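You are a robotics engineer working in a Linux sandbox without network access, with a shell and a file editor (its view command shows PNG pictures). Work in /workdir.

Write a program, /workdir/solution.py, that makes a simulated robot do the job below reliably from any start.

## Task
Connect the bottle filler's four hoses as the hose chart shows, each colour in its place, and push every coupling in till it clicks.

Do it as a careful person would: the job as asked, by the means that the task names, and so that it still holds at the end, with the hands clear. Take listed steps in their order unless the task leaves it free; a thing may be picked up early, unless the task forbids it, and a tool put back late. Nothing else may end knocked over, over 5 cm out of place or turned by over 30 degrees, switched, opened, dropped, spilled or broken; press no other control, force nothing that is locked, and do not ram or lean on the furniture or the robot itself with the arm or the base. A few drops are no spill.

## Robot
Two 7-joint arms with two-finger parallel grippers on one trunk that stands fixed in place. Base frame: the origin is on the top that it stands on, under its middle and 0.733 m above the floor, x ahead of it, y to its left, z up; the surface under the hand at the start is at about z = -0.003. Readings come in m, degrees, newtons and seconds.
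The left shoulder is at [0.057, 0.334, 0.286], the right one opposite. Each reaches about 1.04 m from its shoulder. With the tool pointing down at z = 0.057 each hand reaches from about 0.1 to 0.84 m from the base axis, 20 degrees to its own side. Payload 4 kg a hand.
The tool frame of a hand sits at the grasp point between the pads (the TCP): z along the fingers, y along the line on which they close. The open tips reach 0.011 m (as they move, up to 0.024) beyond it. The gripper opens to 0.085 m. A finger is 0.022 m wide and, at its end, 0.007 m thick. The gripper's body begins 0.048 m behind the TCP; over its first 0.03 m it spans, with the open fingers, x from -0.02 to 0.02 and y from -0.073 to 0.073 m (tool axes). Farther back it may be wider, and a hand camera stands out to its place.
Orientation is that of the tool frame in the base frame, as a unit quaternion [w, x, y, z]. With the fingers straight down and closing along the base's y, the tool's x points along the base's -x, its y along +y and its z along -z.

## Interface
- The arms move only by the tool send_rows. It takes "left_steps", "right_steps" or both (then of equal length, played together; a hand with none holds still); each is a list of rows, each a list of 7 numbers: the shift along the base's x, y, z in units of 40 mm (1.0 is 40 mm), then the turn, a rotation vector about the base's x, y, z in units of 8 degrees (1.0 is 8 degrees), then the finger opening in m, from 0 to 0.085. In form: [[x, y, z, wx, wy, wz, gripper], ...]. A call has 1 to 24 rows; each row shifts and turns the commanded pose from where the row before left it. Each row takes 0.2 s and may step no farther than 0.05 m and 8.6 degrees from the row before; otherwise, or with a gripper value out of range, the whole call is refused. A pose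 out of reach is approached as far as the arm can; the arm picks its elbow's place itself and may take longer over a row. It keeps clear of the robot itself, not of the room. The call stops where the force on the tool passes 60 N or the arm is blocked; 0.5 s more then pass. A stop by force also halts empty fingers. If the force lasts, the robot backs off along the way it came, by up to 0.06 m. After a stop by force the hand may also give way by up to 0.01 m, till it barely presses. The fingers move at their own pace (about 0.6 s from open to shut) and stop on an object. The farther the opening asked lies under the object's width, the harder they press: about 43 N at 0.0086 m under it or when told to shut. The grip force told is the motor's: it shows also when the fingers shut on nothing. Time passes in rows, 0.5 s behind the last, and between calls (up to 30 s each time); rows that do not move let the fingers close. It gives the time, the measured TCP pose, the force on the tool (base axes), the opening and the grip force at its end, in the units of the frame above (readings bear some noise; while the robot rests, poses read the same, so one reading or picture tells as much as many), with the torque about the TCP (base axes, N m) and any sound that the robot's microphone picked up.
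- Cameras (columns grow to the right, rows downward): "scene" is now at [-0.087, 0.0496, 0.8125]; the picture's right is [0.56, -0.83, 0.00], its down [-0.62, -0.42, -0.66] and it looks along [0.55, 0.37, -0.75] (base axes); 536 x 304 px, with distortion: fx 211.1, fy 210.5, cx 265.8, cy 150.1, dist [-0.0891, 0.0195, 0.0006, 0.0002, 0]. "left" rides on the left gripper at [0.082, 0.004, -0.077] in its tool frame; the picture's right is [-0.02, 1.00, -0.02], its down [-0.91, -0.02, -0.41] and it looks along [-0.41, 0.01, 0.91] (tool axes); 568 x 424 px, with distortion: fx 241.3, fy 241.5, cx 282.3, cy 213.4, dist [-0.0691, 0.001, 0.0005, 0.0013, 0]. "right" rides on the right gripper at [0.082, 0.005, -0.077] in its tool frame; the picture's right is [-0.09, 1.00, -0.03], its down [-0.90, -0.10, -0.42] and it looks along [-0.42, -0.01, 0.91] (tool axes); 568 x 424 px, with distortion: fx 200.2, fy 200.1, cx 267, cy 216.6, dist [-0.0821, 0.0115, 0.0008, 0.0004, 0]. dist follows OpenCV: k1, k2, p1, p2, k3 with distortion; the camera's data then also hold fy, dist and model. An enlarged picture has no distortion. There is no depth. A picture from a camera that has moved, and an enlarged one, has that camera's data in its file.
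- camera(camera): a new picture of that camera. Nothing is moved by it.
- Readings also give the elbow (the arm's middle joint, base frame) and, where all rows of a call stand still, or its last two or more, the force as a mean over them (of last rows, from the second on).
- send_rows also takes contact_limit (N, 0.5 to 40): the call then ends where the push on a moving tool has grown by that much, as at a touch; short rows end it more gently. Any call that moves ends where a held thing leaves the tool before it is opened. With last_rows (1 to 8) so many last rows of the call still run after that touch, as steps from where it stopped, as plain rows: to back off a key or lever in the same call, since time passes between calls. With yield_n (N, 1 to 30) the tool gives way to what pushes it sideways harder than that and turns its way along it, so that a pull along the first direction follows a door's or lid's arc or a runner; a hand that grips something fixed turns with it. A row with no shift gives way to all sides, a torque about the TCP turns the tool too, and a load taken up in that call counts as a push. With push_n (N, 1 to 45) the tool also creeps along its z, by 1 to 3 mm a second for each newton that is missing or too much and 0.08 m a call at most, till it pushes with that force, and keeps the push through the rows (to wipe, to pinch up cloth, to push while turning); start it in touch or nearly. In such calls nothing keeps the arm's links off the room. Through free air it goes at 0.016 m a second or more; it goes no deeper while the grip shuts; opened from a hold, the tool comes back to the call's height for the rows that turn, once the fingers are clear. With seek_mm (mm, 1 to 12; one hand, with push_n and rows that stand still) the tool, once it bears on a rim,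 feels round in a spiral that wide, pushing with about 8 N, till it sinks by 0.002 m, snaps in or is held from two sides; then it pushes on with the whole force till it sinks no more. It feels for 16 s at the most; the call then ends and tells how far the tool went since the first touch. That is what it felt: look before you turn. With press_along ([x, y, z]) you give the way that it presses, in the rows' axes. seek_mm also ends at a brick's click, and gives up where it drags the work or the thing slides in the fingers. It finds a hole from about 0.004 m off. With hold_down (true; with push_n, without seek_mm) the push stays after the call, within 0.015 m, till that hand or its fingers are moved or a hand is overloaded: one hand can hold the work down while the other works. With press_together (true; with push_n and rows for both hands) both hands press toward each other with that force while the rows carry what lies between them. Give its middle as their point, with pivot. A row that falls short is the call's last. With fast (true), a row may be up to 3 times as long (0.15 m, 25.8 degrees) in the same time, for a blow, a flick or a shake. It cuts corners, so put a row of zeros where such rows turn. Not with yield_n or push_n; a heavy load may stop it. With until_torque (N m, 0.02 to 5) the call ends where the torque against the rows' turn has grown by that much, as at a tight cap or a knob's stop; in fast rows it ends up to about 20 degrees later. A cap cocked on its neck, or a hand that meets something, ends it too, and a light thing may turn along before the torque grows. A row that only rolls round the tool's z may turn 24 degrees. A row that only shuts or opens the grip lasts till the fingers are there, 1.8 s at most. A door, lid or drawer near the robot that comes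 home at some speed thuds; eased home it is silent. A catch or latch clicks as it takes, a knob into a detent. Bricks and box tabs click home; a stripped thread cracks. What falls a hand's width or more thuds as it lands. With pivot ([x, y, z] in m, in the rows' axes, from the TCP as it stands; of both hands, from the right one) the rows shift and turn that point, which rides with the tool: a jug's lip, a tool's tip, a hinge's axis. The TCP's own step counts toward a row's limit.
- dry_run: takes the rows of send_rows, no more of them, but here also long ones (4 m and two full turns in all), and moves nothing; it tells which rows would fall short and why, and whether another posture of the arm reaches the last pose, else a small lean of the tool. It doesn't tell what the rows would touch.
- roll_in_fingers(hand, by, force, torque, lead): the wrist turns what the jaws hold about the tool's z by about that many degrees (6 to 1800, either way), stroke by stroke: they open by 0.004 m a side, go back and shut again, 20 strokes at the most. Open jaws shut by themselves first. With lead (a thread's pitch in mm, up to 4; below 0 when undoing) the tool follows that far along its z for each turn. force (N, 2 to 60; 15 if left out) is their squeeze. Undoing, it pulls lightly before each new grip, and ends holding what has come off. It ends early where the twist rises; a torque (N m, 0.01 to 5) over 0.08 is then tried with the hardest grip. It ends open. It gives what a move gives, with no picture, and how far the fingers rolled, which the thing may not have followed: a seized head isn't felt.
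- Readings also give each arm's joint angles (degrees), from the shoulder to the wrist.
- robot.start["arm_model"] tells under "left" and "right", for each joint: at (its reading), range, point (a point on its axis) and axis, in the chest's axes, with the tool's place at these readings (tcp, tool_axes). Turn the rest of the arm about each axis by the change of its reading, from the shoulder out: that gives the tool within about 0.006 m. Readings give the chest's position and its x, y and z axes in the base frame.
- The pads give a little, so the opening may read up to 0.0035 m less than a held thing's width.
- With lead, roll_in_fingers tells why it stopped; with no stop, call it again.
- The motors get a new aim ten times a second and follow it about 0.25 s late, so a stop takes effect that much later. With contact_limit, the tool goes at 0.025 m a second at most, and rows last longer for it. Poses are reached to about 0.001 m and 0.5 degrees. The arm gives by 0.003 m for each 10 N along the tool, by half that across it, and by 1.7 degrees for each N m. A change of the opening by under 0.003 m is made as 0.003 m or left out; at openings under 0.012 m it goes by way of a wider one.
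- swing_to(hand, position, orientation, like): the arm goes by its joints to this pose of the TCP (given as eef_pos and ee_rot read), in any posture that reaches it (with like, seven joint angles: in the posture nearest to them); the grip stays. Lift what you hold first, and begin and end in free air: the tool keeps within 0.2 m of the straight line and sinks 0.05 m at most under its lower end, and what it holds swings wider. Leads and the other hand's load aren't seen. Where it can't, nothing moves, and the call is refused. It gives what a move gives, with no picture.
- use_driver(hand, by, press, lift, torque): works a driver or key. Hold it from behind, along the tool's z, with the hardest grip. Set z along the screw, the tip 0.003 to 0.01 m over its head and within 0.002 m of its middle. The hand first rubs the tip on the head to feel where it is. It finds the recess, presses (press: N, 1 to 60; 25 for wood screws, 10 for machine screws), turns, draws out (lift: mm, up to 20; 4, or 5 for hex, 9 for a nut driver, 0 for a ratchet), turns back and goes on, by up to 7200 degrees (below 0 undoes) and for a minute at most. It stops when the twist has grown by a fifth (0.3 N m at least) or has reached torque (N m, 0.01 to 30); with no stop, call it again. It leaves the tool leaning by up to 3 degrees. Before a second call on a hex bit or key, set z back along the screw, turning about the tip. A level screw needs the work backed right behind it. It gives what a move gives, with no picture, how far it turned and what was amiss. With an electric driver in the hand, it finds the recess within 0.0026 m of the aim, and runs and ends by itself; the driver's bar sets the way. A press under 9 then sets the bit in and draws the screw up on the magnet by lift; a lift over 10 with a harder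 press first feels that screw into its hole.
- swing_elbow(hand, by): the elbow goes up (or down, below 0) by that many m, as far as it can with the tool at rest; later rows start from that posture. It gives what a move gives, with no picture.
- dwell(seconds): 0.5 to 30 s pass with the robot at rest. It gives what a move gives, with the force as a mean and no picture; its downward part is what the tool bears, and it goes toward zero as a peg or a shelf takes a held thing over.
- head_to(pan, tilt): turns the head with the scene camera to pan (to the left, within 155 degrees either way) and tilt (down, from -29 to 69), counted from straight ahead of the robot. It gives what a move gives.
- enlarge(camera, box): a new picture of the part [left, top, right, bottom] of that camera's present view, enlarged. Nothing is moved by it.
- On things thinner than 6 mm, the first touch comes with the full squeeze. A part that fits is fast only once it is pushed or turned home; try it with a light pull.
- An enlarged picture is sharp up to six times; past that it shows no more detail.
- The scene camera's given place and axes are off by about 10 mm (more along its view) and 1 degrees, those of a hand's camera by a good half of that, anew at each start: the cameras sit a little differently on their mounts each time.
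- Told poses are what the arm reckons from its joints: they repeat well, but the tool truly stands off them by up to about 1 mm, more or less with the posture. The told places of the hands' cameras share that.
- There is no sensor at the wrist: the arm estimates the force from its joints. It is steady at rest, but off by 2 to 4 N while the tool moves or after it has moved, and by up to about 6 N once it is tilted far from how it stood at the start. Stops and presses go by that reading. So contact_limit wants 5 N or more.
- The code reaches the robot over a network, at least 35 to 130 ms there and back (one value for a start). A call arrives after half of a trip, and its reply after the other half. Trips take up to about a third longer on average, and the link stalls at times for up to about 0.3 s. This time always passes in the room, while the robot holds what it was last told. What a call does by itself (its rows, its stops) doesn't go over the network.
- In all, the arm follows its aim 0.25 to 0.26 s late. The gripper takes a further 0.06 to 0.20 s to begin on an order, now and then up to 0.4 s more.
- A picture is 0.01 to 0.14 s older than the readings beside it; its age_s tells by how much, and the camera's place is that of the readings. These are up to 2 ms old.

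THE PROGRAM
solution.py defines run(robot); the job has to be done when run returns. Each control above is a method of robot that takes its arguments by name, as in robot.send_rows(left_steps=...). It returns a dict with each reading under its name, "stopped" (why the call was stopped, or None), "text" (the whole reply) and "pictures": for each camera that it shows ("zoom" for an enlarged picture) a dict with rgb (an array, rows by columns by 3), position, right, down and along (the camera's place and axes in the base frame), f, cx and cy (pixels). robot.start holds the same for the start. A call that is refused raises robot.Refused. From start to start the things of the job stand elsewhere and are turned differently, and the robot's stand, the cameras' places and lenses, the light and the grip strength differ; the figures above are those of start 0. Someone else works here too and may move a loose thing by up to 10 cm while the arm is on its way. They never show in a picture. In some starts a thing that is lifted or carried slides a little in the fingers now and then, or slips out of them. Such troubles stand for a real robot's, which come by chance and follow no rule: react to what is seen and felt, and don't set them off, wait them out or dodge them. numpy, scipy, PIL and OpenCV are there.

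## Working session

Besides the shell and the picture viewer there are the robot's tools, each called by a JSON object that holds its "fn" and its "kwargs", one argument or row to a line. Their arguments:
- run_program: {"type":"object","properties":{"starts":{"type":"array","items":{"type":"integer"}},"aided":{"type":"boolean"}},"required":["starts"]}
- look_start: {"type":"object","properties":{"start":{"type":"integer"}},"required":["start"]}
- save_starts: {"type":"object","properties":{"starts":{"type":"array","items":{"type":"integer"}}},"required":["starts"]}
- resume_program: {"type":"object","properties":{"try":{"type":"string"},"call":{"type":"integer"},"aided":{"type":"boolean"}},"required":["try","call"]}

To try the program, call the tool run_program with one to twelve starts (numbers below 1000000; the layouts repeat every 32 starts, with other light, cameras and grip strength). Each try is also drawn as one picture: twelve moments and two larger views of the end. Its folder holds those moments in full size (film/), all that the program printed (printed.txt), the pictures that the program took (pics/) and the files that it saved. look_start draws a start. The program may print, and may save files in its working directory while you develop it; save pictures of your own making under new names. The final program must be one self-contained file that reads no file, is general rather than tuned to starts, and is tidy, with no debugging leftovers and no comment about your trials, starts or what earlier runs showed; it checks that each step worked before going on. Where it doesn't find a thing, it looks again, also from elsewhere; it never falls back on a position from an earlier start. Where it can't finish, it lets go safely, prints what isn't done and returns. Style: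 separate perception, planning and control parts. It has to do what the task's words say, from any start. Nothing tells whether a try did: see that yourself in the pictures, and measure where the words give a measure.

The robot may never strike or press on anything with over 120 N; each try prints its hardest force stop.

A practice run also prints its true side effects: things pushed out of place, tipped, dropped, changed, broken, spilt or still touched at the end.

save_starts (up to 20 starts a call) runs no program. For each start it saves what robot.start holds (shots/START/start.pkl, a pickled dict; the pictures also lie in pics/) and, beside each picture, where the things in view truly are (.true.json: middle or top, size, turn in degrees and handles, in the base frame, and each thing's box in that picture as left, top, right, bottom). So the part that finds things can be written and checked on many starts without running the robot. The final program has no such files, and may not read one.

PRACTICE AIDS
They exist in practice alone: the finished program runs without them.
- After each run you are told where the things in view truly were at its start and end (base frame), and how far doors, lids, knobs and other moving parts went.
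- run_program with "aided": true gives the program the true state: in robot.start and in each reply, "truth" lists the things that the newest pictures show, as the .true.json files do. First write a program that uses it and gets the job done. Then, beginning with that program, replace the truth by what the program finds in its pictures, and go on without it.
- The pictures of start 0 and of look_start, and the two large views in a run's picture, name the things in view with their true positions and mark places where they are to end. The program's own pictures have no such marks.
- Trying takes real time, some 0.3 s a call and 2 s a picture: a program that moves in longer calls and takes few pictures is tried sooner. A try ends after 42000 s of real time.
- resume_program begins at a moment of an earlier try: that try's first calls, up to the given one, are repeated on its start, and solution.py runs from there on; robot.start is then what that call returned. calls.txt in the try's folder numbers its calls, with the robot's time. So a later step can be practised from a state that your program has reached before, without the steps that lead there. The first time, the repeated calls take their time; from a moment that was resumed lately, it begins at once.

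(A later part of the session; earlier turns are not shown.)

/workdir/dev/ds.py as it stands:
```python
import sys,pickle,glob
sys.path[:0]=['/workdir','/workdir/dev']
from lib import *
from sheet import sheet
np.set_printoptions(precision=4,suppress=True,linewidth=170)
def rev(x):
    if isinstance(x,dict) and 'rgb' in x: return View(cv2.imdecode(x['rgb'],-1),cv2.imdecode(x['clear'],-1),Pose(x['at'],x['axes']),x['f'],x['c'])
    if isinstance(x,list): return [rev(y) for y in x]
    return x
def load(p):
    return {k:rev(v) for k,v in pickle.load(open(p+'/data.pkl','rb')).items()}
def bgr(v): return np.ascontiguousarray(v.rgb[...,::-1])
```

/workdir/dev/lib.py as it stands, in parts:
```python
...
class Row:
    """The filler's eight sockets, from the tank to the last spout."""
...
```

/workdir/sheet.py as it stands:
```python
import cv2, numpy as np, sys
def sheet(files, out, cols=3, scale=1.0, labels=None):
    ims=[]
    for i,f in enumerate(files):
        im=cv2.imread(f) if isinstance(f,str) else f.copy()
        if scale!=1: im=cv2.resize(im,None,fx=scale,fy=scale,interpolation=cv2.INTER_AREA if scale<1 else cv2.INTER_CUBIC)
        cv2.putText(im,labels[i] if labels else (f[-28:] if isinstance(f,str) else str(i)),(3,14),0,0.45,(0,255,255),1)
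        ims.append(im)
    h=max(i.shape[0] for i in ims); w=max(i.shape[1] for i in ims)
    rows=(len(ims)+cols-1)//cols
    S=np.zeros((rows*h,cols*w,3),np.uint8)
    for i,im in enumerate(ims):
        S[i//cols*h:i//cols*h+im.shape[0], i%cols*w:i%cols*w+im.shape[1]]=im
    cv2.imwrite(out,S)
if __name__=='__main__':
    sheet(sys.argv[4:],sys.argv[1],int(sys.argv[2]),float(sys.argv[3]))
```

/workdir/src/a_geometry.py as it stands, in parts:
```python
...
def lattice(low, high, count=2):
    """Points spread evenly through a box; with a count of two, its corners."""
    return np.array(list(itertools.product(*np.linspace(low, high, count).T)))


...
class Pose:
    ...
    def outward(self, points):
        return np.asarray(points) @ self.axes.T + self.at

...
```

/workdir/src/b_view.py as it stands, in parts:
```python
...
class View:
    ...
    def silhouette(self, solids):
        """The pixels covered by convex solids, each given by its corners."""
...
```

{"fn": "run_program", "kwargs": {
  "starts": [161,162,179,189],
  "aided": true
}}

```text
start 161: the program ran to its end; ended at 64 s after 56 calls; force stops 0; side effects: none; picture: runs/014_start161/film.png
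truly, at the start (base frame, m): red hose middle [0.431, -0.007, -0.003]; red hose coupling middle [0.254, 0.02, 0.0], turned 83.0 degrees; red hose coupling middle [0.609, -0.035, 0.0], turned -103.0 degrees; blue hose middle [0.592, -0.016, -0.002]; blue hose coupling middle [0.412, -0.02, 0.001], turned -51.0 degrees; blue hose coupling middle [0.772, -0.015, 0.0], turned 91.0 degrees; yellow hose middle [0.706, 0.053, -0.003]; yellow hose coupling middle [0.526, 0.052, 0.0], turned 94.0 degrees; yellow hose coupling middle [0.886, 0.064, 0.0], turned 103.0 degrees; green hose middle [0.519, 0.172, -0.002]; green hose coupling middle [0.34, 0.172, 0.002], turned 103.0 degrees; green hose coupling middle [0.696, 0.143, 0.0], turned -104.0 degrees; hose chart middle [0.541, 0.47, 0.243], turned 3.0 degrees
truly, at the end (base frame, m): red hose middle [0.431, -0.007, -0.003]; red hose coupling middle [0.254, 0.02, 0.0], turned 83.0 degrees; red hose coupling middle [0.609, -0.035, 0.0], turned -103.0 degrees; blue hose middle [0.592, -0.016, -0.002]; blue hose coupling middle [0.412, -0.02, 0.001], turned -51.0 degrees; blue hose coupling middle [0.772, -0.015, 0.0], turned 91.0 degrees; yellow hose middle [0.706, 0.053, -0.003]; yellow hose coupling middle [0.526, 0.052, 0.0], turned 94.0 degrees; yellow hose coupling middle [0.886, 0.064, 0.0], turned 103.0 degrees; green hose middle [0.519, 0.172, -0.002]; green hose coupling middle [0.34, 0.172, 0.002], turned 103.0 degrees; green hose coupling middle [0.696, 0.143, 0.0], turned -104.0 degrees; hose chart middle [0.541, 0.47, 0.243], turned 3.0 degrees

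start 162: the program ran to its end; ended at 74 s after 60 calls; force stops 0; side effects: none; picture: runs/014_start162/film.png
truly, at the start (base frame, m): red hose middle [0.503, -0.26, 0.002]; red hose coupling middle [0.329, -0.222, 0.005], turned 81.0 degrees; red hose coupling middle [0.675, -0.307, 0.005], turned -105.0 degrees; blue hose middle [0.387, -0.176, 0.002]; blue hose coupling middle [0.211, -0.154, 0.005], turned 66.0 degrees; blue hose coupling middle [0.566, -0.181, 0.005], turned -93.0 degrees; yellow hose middle [0.58, -0.141, 0.002]; yellow hose coupling middle [0.415, -0.074, 0.005], turned -110.0 degrees; yellow hose coupling middle [0.74, -0.222, 0.005], turned 64.0 degrees; green hose middle [0.519, -0.048, 0.002]; green hose coupling middle [0.341, -0.046, 0.005], turned -82.0 degrees; green hose coupling middle [0.697, -0.057, 0.005], turned 88.0 degrees; hose chart middle [0.545, 0.263, 0.256], turned -5.0 degrees; small empty bottle middle [0.693, 0.052, 0.053], turned -169.0 degrees
truly, at the end (base frame, m): red hose middle [0.503, -0.26, 0.002]; red hose coupling middle [0.329, -0.222, 0.005], turned 81.0 degrees; red hose coupling middle [0.675, -0.307, 0.005], turned -105.0 degrees; blue hose middle [0.387, -0.176, 0.002]; blue hose coupling middle [0.211, -0.154, 0.005], turned 66.0 degrees; blue hose coupling middle [0.566, -0.181, 0.005], turned -93.0 degrees; yellow hose middle [0.58, -0.141, 0.002]; yellow hose coupling middle [0.415, -0.074, 0.005], turned -110.0 degrees; yellow hose coupling middle [0.74, -0.222, 0.005], turned 64.0 degrees; green hose middle [0.519, -0.048, 0.002]; green hose coupling middle [0.341, -0.046, 0.005], turned -82.0 degrees; green hose coupling middle [0.697, -0.057, 0.005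], turned 88.0 degrees; hose chart middle [0.545, 0.263, 0.256], turned -5.0 degrees

start 179: the program ran to its end; ended at 66 s after 54 calls; force stops 0; side effects: none; picture: runs/014_start179/film.png
truly, at the start (base frame, m): red hose middle [0.542, -0.113, -0.003]; red hose coupling middle [0.362, -0.113, 0.0], turned 87.0 degrees; red hose coupling middle [0.722, -0.096, 0.0], turned -79.0 degrees; blue hose middle [0.477, -0.074, -0.003]; blue hose coupling middle [0.298, -0.065, 0.0], turned 94.0 degrees; blue hose coupling middle [0.657, -0.091, 0.0], turned -93.0 degrees; yellow hose middle [0.438, -0.011, 0.009]; yellow hose coupling middle [0.259, -0.03, 0.0], turned -83.0 degrees; yellow hose coupling middle [0.614, 0.013, 0.001], turned 100.0 degrees; green hose middle [0.515, 0.077, 0.06]; green hose coupling middle [0.533, 0.235, 0.066], turned -33.0 degrees; green hose coupling middle [0.565, -0.067, 0.001], turned -134.0 degrees; hose chart middle [0.523, 0.388, 0.242], turned 1.0 degrees
truly, at the end (base frame, m): red hose middle [0.542, -0.113, -0.003]; red hose coupling middle [0.362, -0.113, 0.0], turned 87.0 degrees; red hose coupling middle [0.722, -0.096, 0.0], turned -79.0 degrees; blue hose middle [0.477, -0.074, -0.003]; blue hose coupling middle [0.298, -0.065, 0.0], turned 94.0 degrees; blue hose coupling middle [0.657, -0.091, 0.0], turned -93.0 degrees; yellow hose middle [0.438, -0.011, 0.009]; yellow hose coupling middle [0.259, -0.03, 0.0], turned -83.0 degrees; yellow hose coupling middle [0.614, 0.013, 0.001], turned 100.0 degrees; green hose middle [0.515, 0.077, 0.06]; green hose coupling middle [0.533, 0.235, 0.066], turned -33.0 degrees; green hose coupling middle [0.565, -0.067, 0.001], turned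 -134.0 degrees; hose chart middle [0.523, 0.388, 0.242], turned 1.0 degrees

start 189: the program ran to its end; ended at 70 s after 62 calls; force stops 0; side effects: none; picture: runs/014_start189/film.png
truly, at the start (base frame, m): red hose middle [0.445, 0.201, 0.004]; red hose coupling middle [0.279, 0.263, 0.002], turned 56.0 degrees; red hose coupling middle [0.618, 0.17, 0.003], turned -80.0 degrees; blue hose middle [0.571, 0.173, 0.0]; blue hose coupling middle [0.394, 0.198, 0.003], turned 35.0 degrees; blue hose coupling middle [0.748, 0.178, 0.002], turned -82.0 degrees; yellow hose middle [0.477, 0.311, 0.0]; yellow hose coupling middle [0.304, 0.344, 0.002], turned 76.0 degrees; yellow hose coupling middle [0.644, 0.25, 0.003], turned -98.0 degrees; green hose middle [0.524, 0.264, -0.001]; green hose coupling middle [0.351, 0.215, 0.003], turned 118.0 degrees; green hose coupling middle [0.696, 0.313, 0.002], turned -74.0 degrees; hose chart middle [0.494, 0.667, 0.246], turned 6.0 degrees
truly, at the end (base frame, m): red hose middle [0.445, 0.201, 0.004]; red hose coupling middle [0.279, 0.263, 0.002], turned 56.0 degrees; red hose coupling middle [0.618, 0.17, 0.003], turned -80.0 degrees; blue hose middle [0.571, 0.173, 0.0]; blue hose coupling middle [0.394, 0.198, 0.003], turned 35.0 degrees; blue hose coupling middle [0.748, 0.178, 0.002], turned -82.0 degrees; yellow hose middle [0.477, 0.311, 0.0]; yellow hose coupling middle [0.304, 0.344, 0.002], turned 76.0 degrees; yellow hose coupling middle [0.644, 0.25, 0.003], turned -98.0 degrees; green hose middle [0.524, 0.264, -0.001]; green hose coupling middle [0.351, 0.215, 0.003], turned 118.0 degrees; green hose coupling middle [0.696, 0.313, 0.002], turned -74.0 degrees
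```

```bash
cd /workdir; for s in 161 189; do echo == $s; cat runs/014_start$s/log.txt | cut -c1-150 | grep -v '^0\.[0-9]*$'; done; grep -h -E "False|park" runs/014_start*/log.txt; cat > tmp/t.py <<'EOF'
import sys; sys.path.insert(0,'/workdir/dev')
from ds import *
A=[]
for s in (161,162,179,189):
    D=load(f'runs/014_start{s}')
    V=[D['over'],D['chart']]+D['survey']; print([v.rgb.shape for v in V])
    A+=[cv2.resize(bgr(v)*v.clear[...,None],(380,240),interpolation=cv2.INTER_AREA) for v in V]
sheet(A,'tmp/a.png',5,1)
EOF
python3 tmp/t.py
```

```text
== 161
park True True [ 41.  -9.  24.  78.   4. 110. 164.] [0.0169, 0.3759, 0.702]
over True 30 [ -21.   52.  -84.   73. -144.  -76.   39.] 11.7 [-0.7  0.  -1. ] [ 0.55 -0.08  0.31]
chart True 27 [ -14.   54.  -77.   79. -145.  -46.   40.] 15.4 [ 0.4 -0.4  0.5] [0.59 0.05 0.3 ]
[0, 1, 2, 3, 4, 5, 6, 7]
cal True 28 [  -2.   61.  -79.   75. -146.  -70.   58.] 18.5 [ 0.1 -0.3  0.2] [0.45 0.07 0.22]
[0, 1, 2]
cal True 36 [  19.   40.  -68.  108. -110.  -54.  -23.] 24.4 [-0.1  0.2 -0.9] [0.34 0.1  0.19]
[0, 1, 2]
cal True 30 [  -0.   38.  -70.  114. -101.  -36.  -63.] 28.4 [-0.2 -0.3 -0.6] [0.42 0.07 0.21]
[1, 2, 3]
cal True 26 [   4.   63.  -69.   62. -146.  -71.   81.] 37.5 [ 0.5  0.2 -0.5] [0.53 0.09 0.19]
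[1, 2, 3, 4]
cal True 31 [  -6.   63.  -69.   76. -142.  -41.   46.] 41.3 [-0.2  0.2  0.6] [0.6  0.1  0.19]
[3, 4, 5, 6]
cal True 47 [   5.   54.  -54.   73. -128.  -40.  -16.] 46.3 [-0.8  0.1  0.1] [0.67 0.08 0.2 ]
[4, 5, 6, 7]
cal True 50 [  13.   60.  -51.   64. -113.  -40.   18.] 49.8 [-0.2  0.1  0.5] [0.72 0.12 0.18]
[5, 6, 7]
0.9610775347397785 [ 0.31136124  0.18182114 -0.00891475] 0.0001237677266866355 [-0.00251377  0.00040162 -0.01017522]
survey True 18 [   6.   57.  -58.   32. -150.  -99.   76.] 54.7 [ 0.1  0.1 -1.1] [ 0.62 -0.04  0.29]
survey True 22 [  54.   56.  -13.   38. -144.  -95.   50.] 59.1 [ 0.2 -0.4  0. ] [0.5  0.13 0.23]
survey True 38 [  -5.   35.  -78.   95. -136.  -73.   13.] 64.0 [ 0.   1.1 -0. ] [ 0.4  -0.04  0.27]
== 189
park True True [ -16.   12.   47.   61.   -9.  111. -121.] [0.1429, 0.362, 0.697]
over True 30 [   8.   53.  -70.   54. -144.  -77.   32.] 11.3 [0.2 0.1 0. ] [0.55 0.11 0.31]
park True True [ -76.   42. -132.   81. -162. -107.   40.] [0.113, -0.6061, 0.6]
chart True 27 [30. 35. -2. 74. 40. 90. 46.] 25.2 [ 0.5  0.4 -0. ] [0.55 0.26 0.3 ]
[1, 2, 3, 4, 5, 6, 7]
cal True 30 [ 15.  32. -14.  90.  20.  87.  20.] 28.5 [ 0.1 -0.3 -0.1] [0.41 0.26 0.21]
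[0, 1, 2]
cal True 8 [-44.  11. -89. 136.  47.  54.   5.] 33.7 [ 0.1  0.1 -0.1] [0.32 0.29 0.2 ]
[0, 1, 2]
cal True 21 [ 18.  15. -30. 123.  47.  64.  47.] 38.4 [-0.1 -0.1 -0.5] [0.39 0.27 0.22]
[1, 2, 3]
cal True 32 [ 13.  39. -11.  78.  24.  85.  12.] 42.2 [-0.1  0.  -0.1] [0.51 0.28 0.2 ]
[1, 2, 3, 4]
cal True 35 [ 19.  43. -12.  79.  46.  82.  35.] 45.2 [-0.3  0.2  0.7] [0.57 0.29 0.2 ]
[3, 4, 5, 6]
cal True 57 [ 13.  36. -14.  87.  51.  59.  77.] 49.2 [ 0.8 -0.8 -0.2] [0.64 0.28 0.21]
[4, 5, 6, 7]
cal True 52 [  7.  37. -12.  92.  61.  44.  28.] 53.6 [-0.1 -0.1 -0.2] [0.69 0.33 0.18]
[5, 6, 7]
0.9317074934082404 [ 0.28130027  0.36869744 -0.00702863] 0.0001028113776099017 [ 0.00620606 -0.00174082  0.00015972]
survey True 20 [17. 46. -2. 41. 10. 97. 66.] 58.3 [0.3 1.  0.7] [0.64 0.2  0.29]
survey True 47 [-31.  21. -18.  97. -16.  57. 108.] 63.0 [0.1 0.1 0.2] [0.52 0.37 0.25]
survey True 37 [  1.   9. -50. 107.  31.  68.  20.] 69.7 [-0.   0.3 -0.1] [0.39 0.16 0.3 ]
park True True [ 41.  -9.  24.  78.   4. 110. 164.] [0.0169, 0.3759, 0.702]
park True True [ 23.   2. -15.  70.   0. 109. 142.] [0.071, 0.3321, 0.7059]
park True True [ 20.  -3.  -6.  74.  -0. 109. 153.] [0.038, 0.3438, 0.7059]
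park True True [ -16.   12.   47.   61.   -9.  111. -121.] [0.1429, 0.362, 0.697]
park True True [ -76.   42. -132.   81. -162. -107.   40.] [0.113, -0.6061, 0.6]
[(394, 1515, 3), (353, 605, 3), (628, 1373, 3), (887, 1160, 3), (621, 1240, 3)]
[(384, 1510, 3), (412, 580, 3), (598, 1362, 3), (673, 1258, 3), (607, 1252, 3)]
[(363, 1492, 3), (364, 608, 3), (605, 1175, 3), (598, 1190, 3), (627, 1247, 3)]
[(406, 1432, 3), (341, 609, 3), (589, 1373, 3), (618, 1264, 3), (651, 1314, 3)]
```

View /workdir/tmp/a.png

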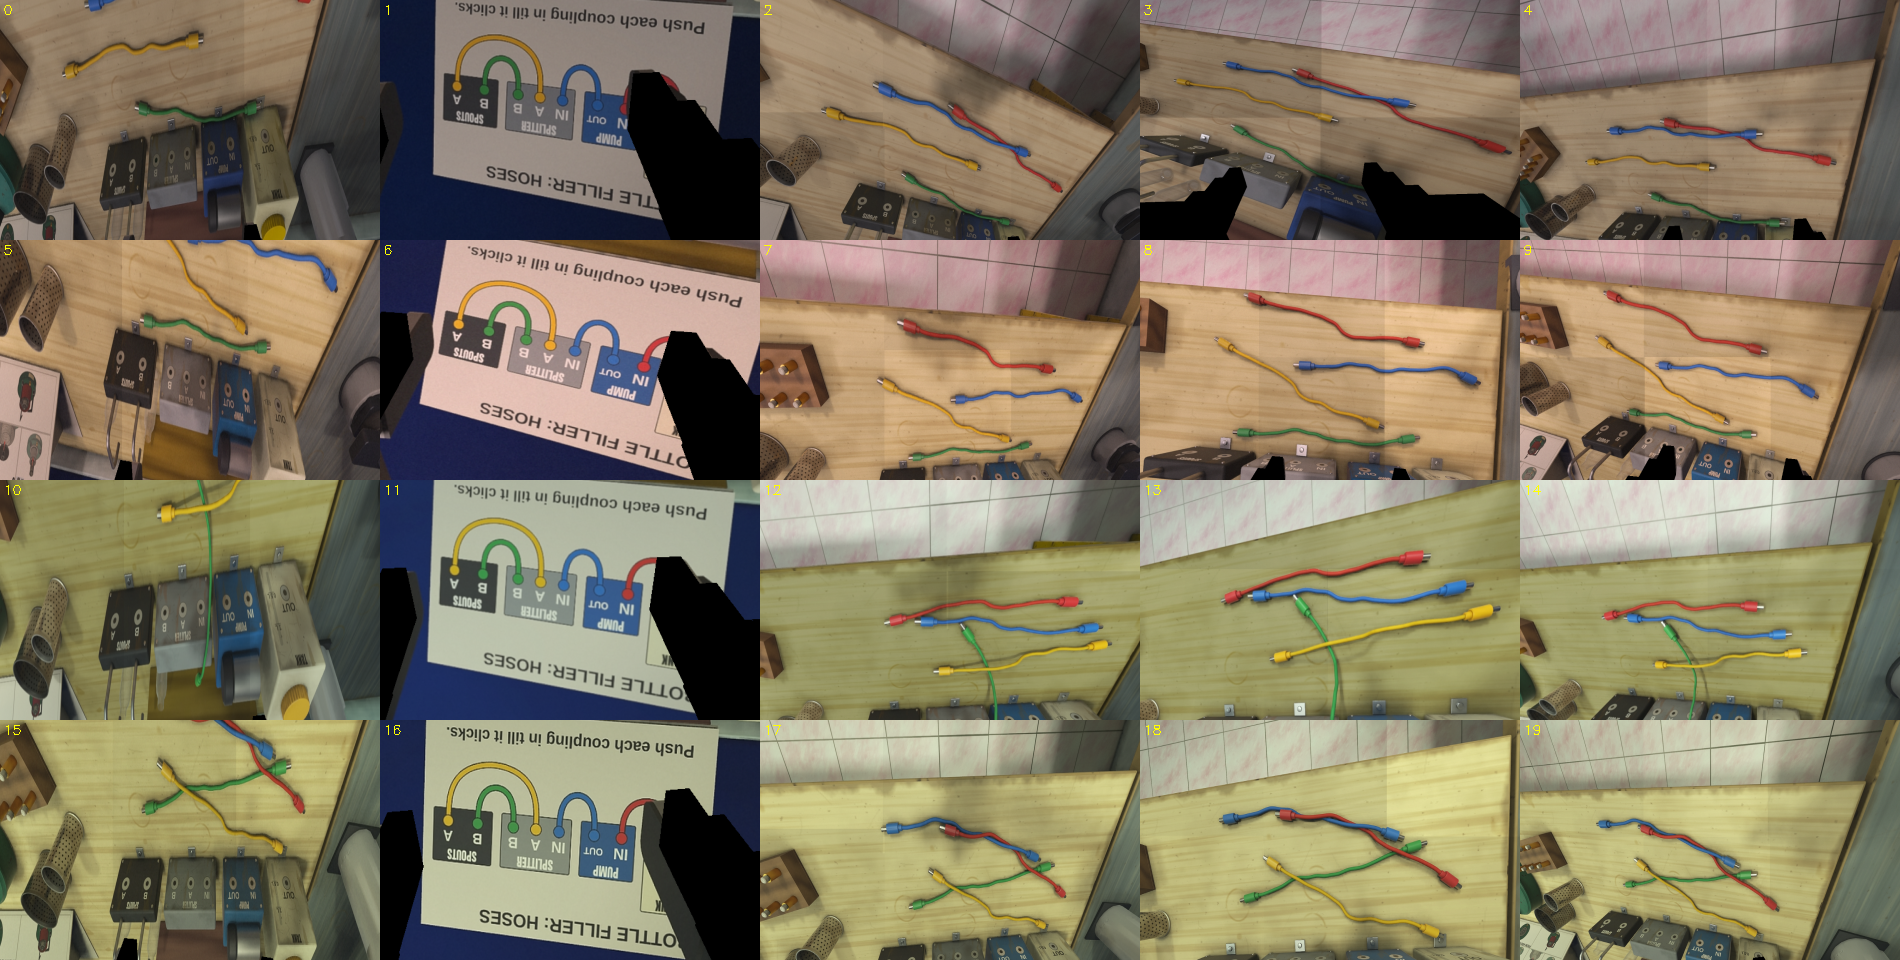

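```bash
cd /workdir && cat > tmp/t.py <<'EOF'
import sys; sys.path.insert(0,'/workdir/dev')
from ds import *
import json,os
A=[]
def plot(px):
    px=px.astype(np.float32)+6; L=np.log(px); x=L[:,0]-L[:,1]; y=L[:,2]-L[:,1]
    im=np.full((450,450,3),255,np.uint8)
    for k in np.arange(-1.5,1.6,.5):
        cv2.line(im,(int(225+k*150),0),(int(225+k*150),450),(200,200,200) if k else (0,0,0)); cv2.line(im,(0,int(150-k*150)),(450,int(150-k*150)),(200,200,200) if k else (0,0,0))
    X=np.clip(225+x*150,0,449).astype(int); Y=np.clip(150-y*150,0,449).astype(int)
    return im,X,Y
for s in (161,162,179,189):
    D=load(f'runs/014_start{s}'); row=Row(D['sockets']); P=[]
    for v in D['survey']:
        m=v.silhouette([row.frame.outward(lattice([-0.1,-0.3,0],[0.6,-0.025,0.001]))])&(v.clear>0)
        P.append(cv2.GaussianBlur(v.rgb,(0,0),0.8)[m])
    P=np.concatenate(P); im,X,Y=plot(P); im[Y,X]=P[:,::-1]; A.append(im)
# all starts: coupling colours and wood
C=[];W=[];R=[]
for d in glob.glob('shots/*'):
    for cam in ('right','left'):
        f=f'{d}/pics/000_{cam}'
        if not os.path.exists(f+'.true.json'): continue
        im=cv2.imread(f+'.png')[...,::-1]; J=json.load(open(f+'.true.json')); J=J if isinstance(J,list) else J['things']
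        for t in J:
            if 'coupling' in t['name']:
                l,tp,r,b=map(int,t['box']); 
                if min(l,tp)<15 or r>550 or b>400: continue
                p=im[tp-8:b+8,l-8:r+8].reshape(-1,3).astype(float); w=np.median(p,0); L=np.log(p+6)-np.log(w+6)
                key={'r':L[:,0]-L[:,1],'b':L[:,2]-L[:,0],'g':L[:,1]-L[:,0]/2-L[:,2]/2,'y':L[:,1]-L[:,2]}[t['name'][0]]
                c=np.median(p[np.argsort(-key)[:30]],0); C.append(c); W.append(w); R.append((c+6)/(w+6)*100-6)
C=np.array(C);W=np.array(W)
for P,Q in ((np.r_[C,W],np.r_[C,W]),(np.array(R),C)):
    im,X,Y=plot(P)
    for x,y,p in zip(X,Y,Q): cv2.circle(im,(int(x),int(y)),2,p[::-1].tolist(),-1)
    A.append(im)
sheet(A,'tmp/a.png',3,1)
EOF
python3 tmp/t.py
```

```text
Traceback (most recent call last):
  File "/workdir/tmp/t.py", line 27, in <module>
    l,tp,r,b=map(int,t['box']);
                     ~^^^^^^^
KeyError: 'box'
```

View /workdir/tmp/a.png

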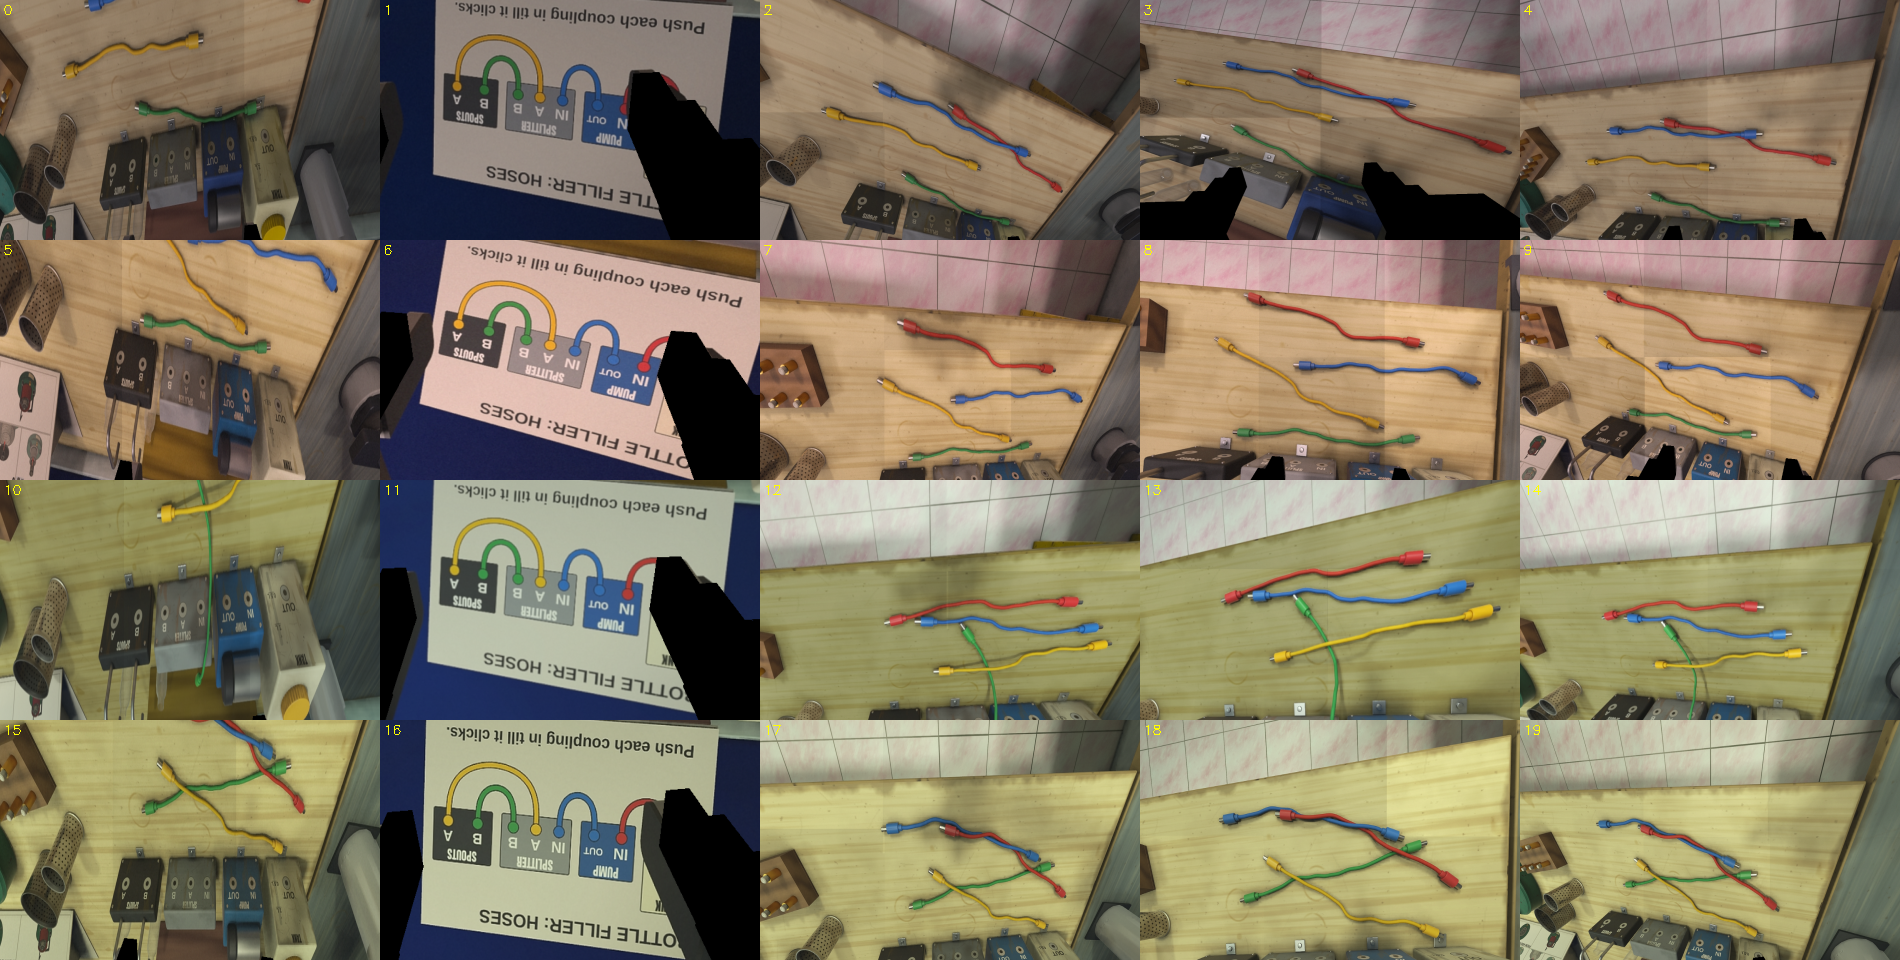

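```bash
cd /workdir && python3 -c "
import json;J=json.load(open('shots/1/pics/000_right.true.json'));J=J if isinstance(J,list) else J['things'];print([t for t in J if 'coupling' in t['name']][0])"; sed -i "s/t\['box'\]/[v for k,v in t.items() if 'box' in k or 'pix' in k][0]/" tmp/t.py; python3 tmp/t.py
```

```text
{'name': 'red hose coupling', 'centre': [0.254, 0.02, 0.0], 'size': [0.016, 0.016, 0.048], 'yaw': 83.0, 'tilt': 90, 'foot_top_z': [-0.008, 0.008], 'box': [372, 5, 391, 46]}Traceback (most recent call last):
  File "/workdir/tmp/t.py", line 27, in <module>
    l,tp,r,b=map(int,[v for k,v in t.items() if 'box' in k or 'pix' in k][0]);
                     ~~~~~~~~~~~~~~~~~~~~~~~~~~~~~~~~~~~~~~~~~~~~~~~~~~~~^^^
IndexError: list index out of range
```

```bash
cd /workdir && sed -i "s/if 'coupling' in t\['name'\]:/if 'coupling' in t['name'] and 'box' in t:/" tmp/t.py; python3 tmp/t.py && cp tmp/a.png tmp/b.png
```

```text
(no output)
```

View /workdir/tmp/b.png

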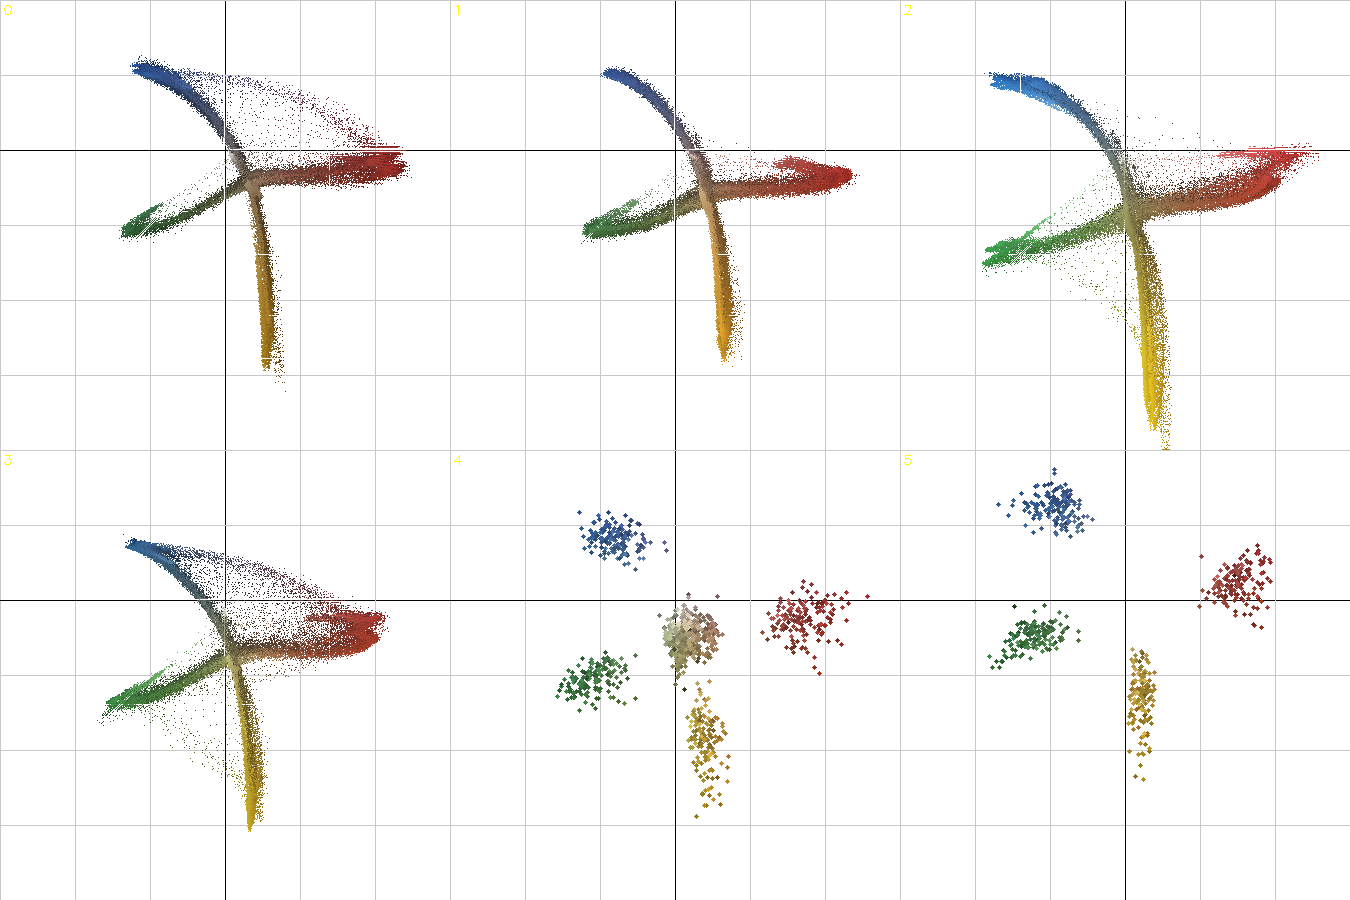

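```bash
cd /workdir && cut -c1-200 runs/012_start64/printed.txt | head -60; sed -n '/^def run/,$p' runs/012_start64/solution.py | cut -c1-220 | head -70; ls runs/01[012]*/pics | grep -c zoom
```

```text
def run(robot):
    sys.stdout=open('log.txt','w',buffering=1)
    def show(r,tag=''):
        F=r.get('right_mean force',r['right_force']); tau=jac(robot,r['right_joint angles']).T@np.r_[F,r['right_moment']]
        c=min([t['centre'] for t in r['truth'] if 'coupling' in t['name']],key=lambda c:np.linalg.norm(np.array(c)-r['right_eef_pos']))
        print(tag,r['right_eef_pos'][1],c[1],np.round(F,0),r['right_moment'],tau[4:6].round(1),round(float(np.degrees(np.arcsin(q2R(r['right_ee_rot'])[1,2]))),1),r['right_width'],r.get('heard',''),(r['stopped'] or '')[28
    A=Arm(robot,'right'); L=Arm(robot,'left')
    L.move([0.32,0.34,0.52])
    def swing(p,R,sw):
        A.last=robot.swing_to(hand='right',position=list(map(float,p)),orientation=R2q(R),like=ik('right',p,R,sw,True)); A.sync()
    for c,h,k,roll,sw,mode in [([0.329,-0.034,0.006],178,0,0,20,0),([0.357,0.035,0.006],172,3,0,30,1)]:
        d=np.array([np.cos(np.radians(h)),np.sin(np.radians(h)),0]); p=c-0.009*d+[0,0,0.0185]; R=toolR(h,20)
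        swing(p+[0,0,0.15],R,50); A.move(p+[0,0,0.015],R,g=0.026); A.move(p,R,contact_limit=6); A.move(g=0,still=2); A.move(p+[0,0,0.04],R)
        R=toolR(90,20,roll); up=Rot.from_rotvec([0,np.radians(roll),0]).apply([0,0,1])
        p=np.array([SX[k],0.1865-0.025-0.009,0.052])+0.019*up
        A.move(p+[0,-0.015,0.0],R); A.move(p+[0,-0.005,0],R,still=3)
        T=robot.camera(camera='right')['truth']; C=[np.array(t['centre']) for t in T if 'coupling' in t['name']]; print('grip',A.last['right_grasp_force'])
        c=min(C,key=lambda c:np.linalg.norm(c-p)); p=A.p+[SX[k]-c[0],0.1615-c[1],0.0515-c[2]]
        A.move(p+[0,0.005,0],R,step=0.003,still=2)
        r=robot.send_rows(right_steps=[[0,0,0,0,0,0,0.0]]*5,push_n=14,press_along=[0,1,0]); show(r,'pre'); A.last=r; A.sync()
        r=A.move(g=0.024,still=2); show(r,'open')
        c=np.array(min([t['centre'] for t in r['truth'] if 'coupling' in t['name']],key=lambda c:np.linalg.norm(np.array(c)-r['right_eef_pos'])))
        R=toolR(90,48); p=c+[0,-0.017,0.001]
        A.move(p,R,still=1); r=A.move(p,R,still=2); show(r,'turned'); F0=np.array(r['right_mean force']); print(r['right_joint angles'])
        r=robot.send_rows(right_steps=[[0,0,0,0,0,0,0.0]]*4); show(r,'shut'); robot.camera(camera='right')
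        J=jac(robot,r['right_joint angles']); Cm=J@np.diag(1/np.array([970,970,970,970,313,313,313.]))@J.T; tot=np.zeros(6)
        if mode==0:
          for i in range(20):
            F=np.array(r['right_mean force'])-F0
            f=np.array([0.5*F[0],12 if i<1 else 3,0.5*F[2]]); st=Cm@np.r_[f,0,0,0]; tot+=st
            r=robot.send_rows(right_steps=[[*map(float,st[:3]/0.04),*map(float,np.degrees(st[3:])/8),0.0]]+[[0,0,0,0,0,0,0.0]]*2); show(r,i)
            if r.get('heard') or r['stopped'] or F[1]<-50: break
          if not r['stopped']: r=robot.send_rows(right_steps=[[*map(float,-tot[:3]/0.1),*map(float,-np.degrees(tot[3:])/20),0.0]]*2+[[0,0,0,0,0,0,0.0]]*2); show(r,'relax')
        else:
          for n in [16,20,24,28,32,38,45]:
            r=robot.send_rows(right_steps=[[0,0,0,0,0,0,0.0]]*5,push_n=n,press_along=[0,1,0],yield_n=3); show(r,n)
            if r.get('heard'): break
        A.last=r; A.sync()
        A.move(g=0.032,still=1); r=A.move(A.p+[0,-0.02,0.08])
0
```

```bash
cd /workdir && cut -c1-170 runs/012_start64/log.txt | head -40; grep -h snap runs/01[012]*/log.txt | cut -c1-150; ls runs/00[4-9]*/pics/*zoom.png | tr '\n' ' '
```

```text
grip 53.7
pre 0.1617 0.17 [-0. -9.  3.] [-0.03, 0.02, -0.03] [-0.  -2.5] 19.1 0.0168  
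open 0.1617 0.17 [ 1. -1. -1.] [0.05, 0.01, -0.08] [ 0.  -0.4] 19.1 0.024  
turned 0.153 0.17 [ 0. -0.  1.] [-0.14, 0.0, -0.17] [-0.2 -0. ] 48.2 0.024  
[41.6, 47.9, -11.4, 129.0, -143.7, 40.0, 6.0]
shut 0.1529 0.17 [-0. -0.  1.] [-0.13, -0.02, -0.18] [-0.2 -0. ] 48.2 0.0165  
0 0.153 0.17 [ 1. -8. -3.] [-0.31, 0.05, -0.2] [-0.5 -2.6] 48.1 0.0165  
1 0.153 0.17 [ 1. -8. -4.] [-0.38, 0.05, -0.21] [-0.6 -2.9] 48.0 0.0165  
2 0.153 0.17 [ 2. -9. -4.] [-0.36, 0.03, -0.27] [-0.8 -3.2] 48.0 0.0165  
3 0.153 0.17 [  1. -10.  -3.] [-0.18, -0.04, -0.18] [-0.5 -3. ] 48.1 0.0165  
4 0.1531 0.17 [  1. -12.  -4.] [-0.21, -0.03, -0.18] [-0.5 -3.5] 47.9 0.0165  
5 0.1531 0.17 [  1. -12.  -4.] [-0.22, -0.03, -0.19] [-0.6 -3.5] 47.9 0.0165  
6 0.1532 0.17 [  1. -14.  -3.] [-0.19, -0.02, -0.18] [-0.5 -3.7] 47.9 0.0165  
7 0.1532 0.17 [  1. -14.  -3.] [-0.2, -0.02, -0.22] [-0.8 -3.7] 48.0 0.0165  
8 0.1535 0.17 [ -0. -15.  -3.] [-0.15, -0.04, -0.2] [-0.5 -3.9] 48.3 0.0165  
9 0.1534 0.17 [  1. -15.  -4.] [-0.14, 0.0, -0.24] [-0.7 -4.2] 48.2 0.0165  
10 0.1534 0.17 [  1. -17.  -4.] [-0.11, 0.0, -0.24] [-0.7 -4.4] 48.1 0.0165  
11 0.1534 0.17 [  1. -17.  -4.] [-0.11, 0.0, -0.23] [-0.7 -4.4] 48.1 0.0165  
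12 0.1537 0.171 [  1. -18.  -3.] [-0.11, 0.0, -0.24] [-0.7 -4.6] 48.1 0.0165  
13 0.1537 0.171 [  0. -19.  -3.] [-0.08, 0.0, -0.23] [-0.7 -4.6] 48.1 0.0165  
14 0.1538 0.171 [  0. -21.  -2.] [-0.06, 0.0, -0.23] [-0.6 -4.9] 48.1 0.0165  
15 0.1543 0.171 [  1. -22.  -3.] [-0.1, -0.05, -0.18] [-0.8 -5.3] 48.3 0.0165  
16 0.1543 0.171 [  1. -23.  -3.] [-0.07, -0.05, -0.18] [-0.9 -5.3] 48.3 0.0165  
17 0.1544 0.171 [  1. -23.  -3.] [-0.08, -0.04, -0.18] [-0.9 -5.3] 48.3 0.0165  
18 0.1544 0.171 [  0. -25.  -2.] [-0.05, -0.05, -0.13] [-0.6 -5.6] 48.3 0.0165  
19 0.1545 0.171 [  1. -25.  -2.] [-0.08, -0.04, -0.17] [-0.6 -5.8] 48.2 0.0165  
relax 0.1545 0.171 [ 1. -4. -3.] [0.02, -0.11, -0.05] [-0.3 -1.6] 48.0 0.0165  
grip 53.9
pre 0.1663 0.173 [ 1. -8.  2.] [0.01, 0.08, -0.05] [ 0.9 -1.6] 19.3 0.0168  
open 0.1663 0.173 [ 1. -0. -0.] [-0.03, 0.11, -0.07] [0.2 0. ] 19.3 0.024  
turned 0.1565 0.173 [1. 0. 1.] [-0.07, 0.16, 0.03] [-0.1  0.2] 47.7 0.024  
[-0.4, 72.6, -57.7, 90.1, -144.0, -14.5, 40.4]
shut 0.1561 0.173 [ 3. -0.  0.] [0.01, 0.15, -0.1] [-0.   0.6] 47.7 0.0165  
16 0.1576 0.175 [  0. -14.   3.] [0.2, 0.09, 0.0] [ 0.3 -1.6] 47.4 0.0165  
20 0.1618 0.179 [  1. -16.   1.] [0.16, 0.07, 0.0] [ 0.5 -2.2] 47.4 0.0165 snap 
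28 0.1618 0.179 [ -0. -26.   4.] [0.15, 0.12, 0.21] [ 0.7 -3.5] 48.0 0.0164 snap 
relax 0.158 0.175 [ 2.  1. -4.] [-0.19, 0.09, 0.04] [-0.3 -0.8] 48.2 0.0163 snap 
32 0.1596 0.177 [ -3. -29.   1.] [0.21, 0.06, 0.33] [ 1.  -4.9] 47.7 0.0163 snap 
20 0.1618 0.179 [  1. -16.   1.] [0.16, 0.07, 0.0] [ 0.5 -2.2] 47.4 0.0165 snap 
runs/004_start0/pics/002_zoom.png runs/004_start0/pics/005_zoom.png runs/004_start0/pics/007_zoom.png runs/004_start0/pics/009_zoom.png runs/004_start0/pics/012_zoom.png runs/004_start0/pics/014_zoom.png runs/004_start0/pics/017_zoom.png runs/004_start0/pics/020_zoom.png runs/004_start0/pics/022_zoom.png runs/006_start0/pics/008_zoom.png runs/006_start0/pics/010_zoom.png runs/006_start0/pics/013_zoom.png runs/006_start0/pics/015_zoom.png runs/006_start0/pics/017_zoom.png runs/006_start0/pics/021_zoom.png runs/006_start0/pics/023_zoom.png runs/006_start0/pics/026_zoom.png runs/006_start0/pics/028_zoom.png runs/007_start0/pics/005_zoom.png runs/007_start0/pics/009_zoom.png runs/007_start0/pics/012_zoom.png runs/007_start0/pics/016_zoom.png runs/007_start0/pics/018_zoom.png runs/007_start0/pics/021_zoom.png runs/007_start0/pics/024_zoom.png runs/007_start0/pics/025_zoom.png 
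```

```bash
cd /workdir && python3 sheet.py tmp/b.png 4 0.75 runs/007_start0/pics/*zoom.png runs/006_start0/pics/0{08,10,26,28}_zoom.png
```

```text
(no output)
```

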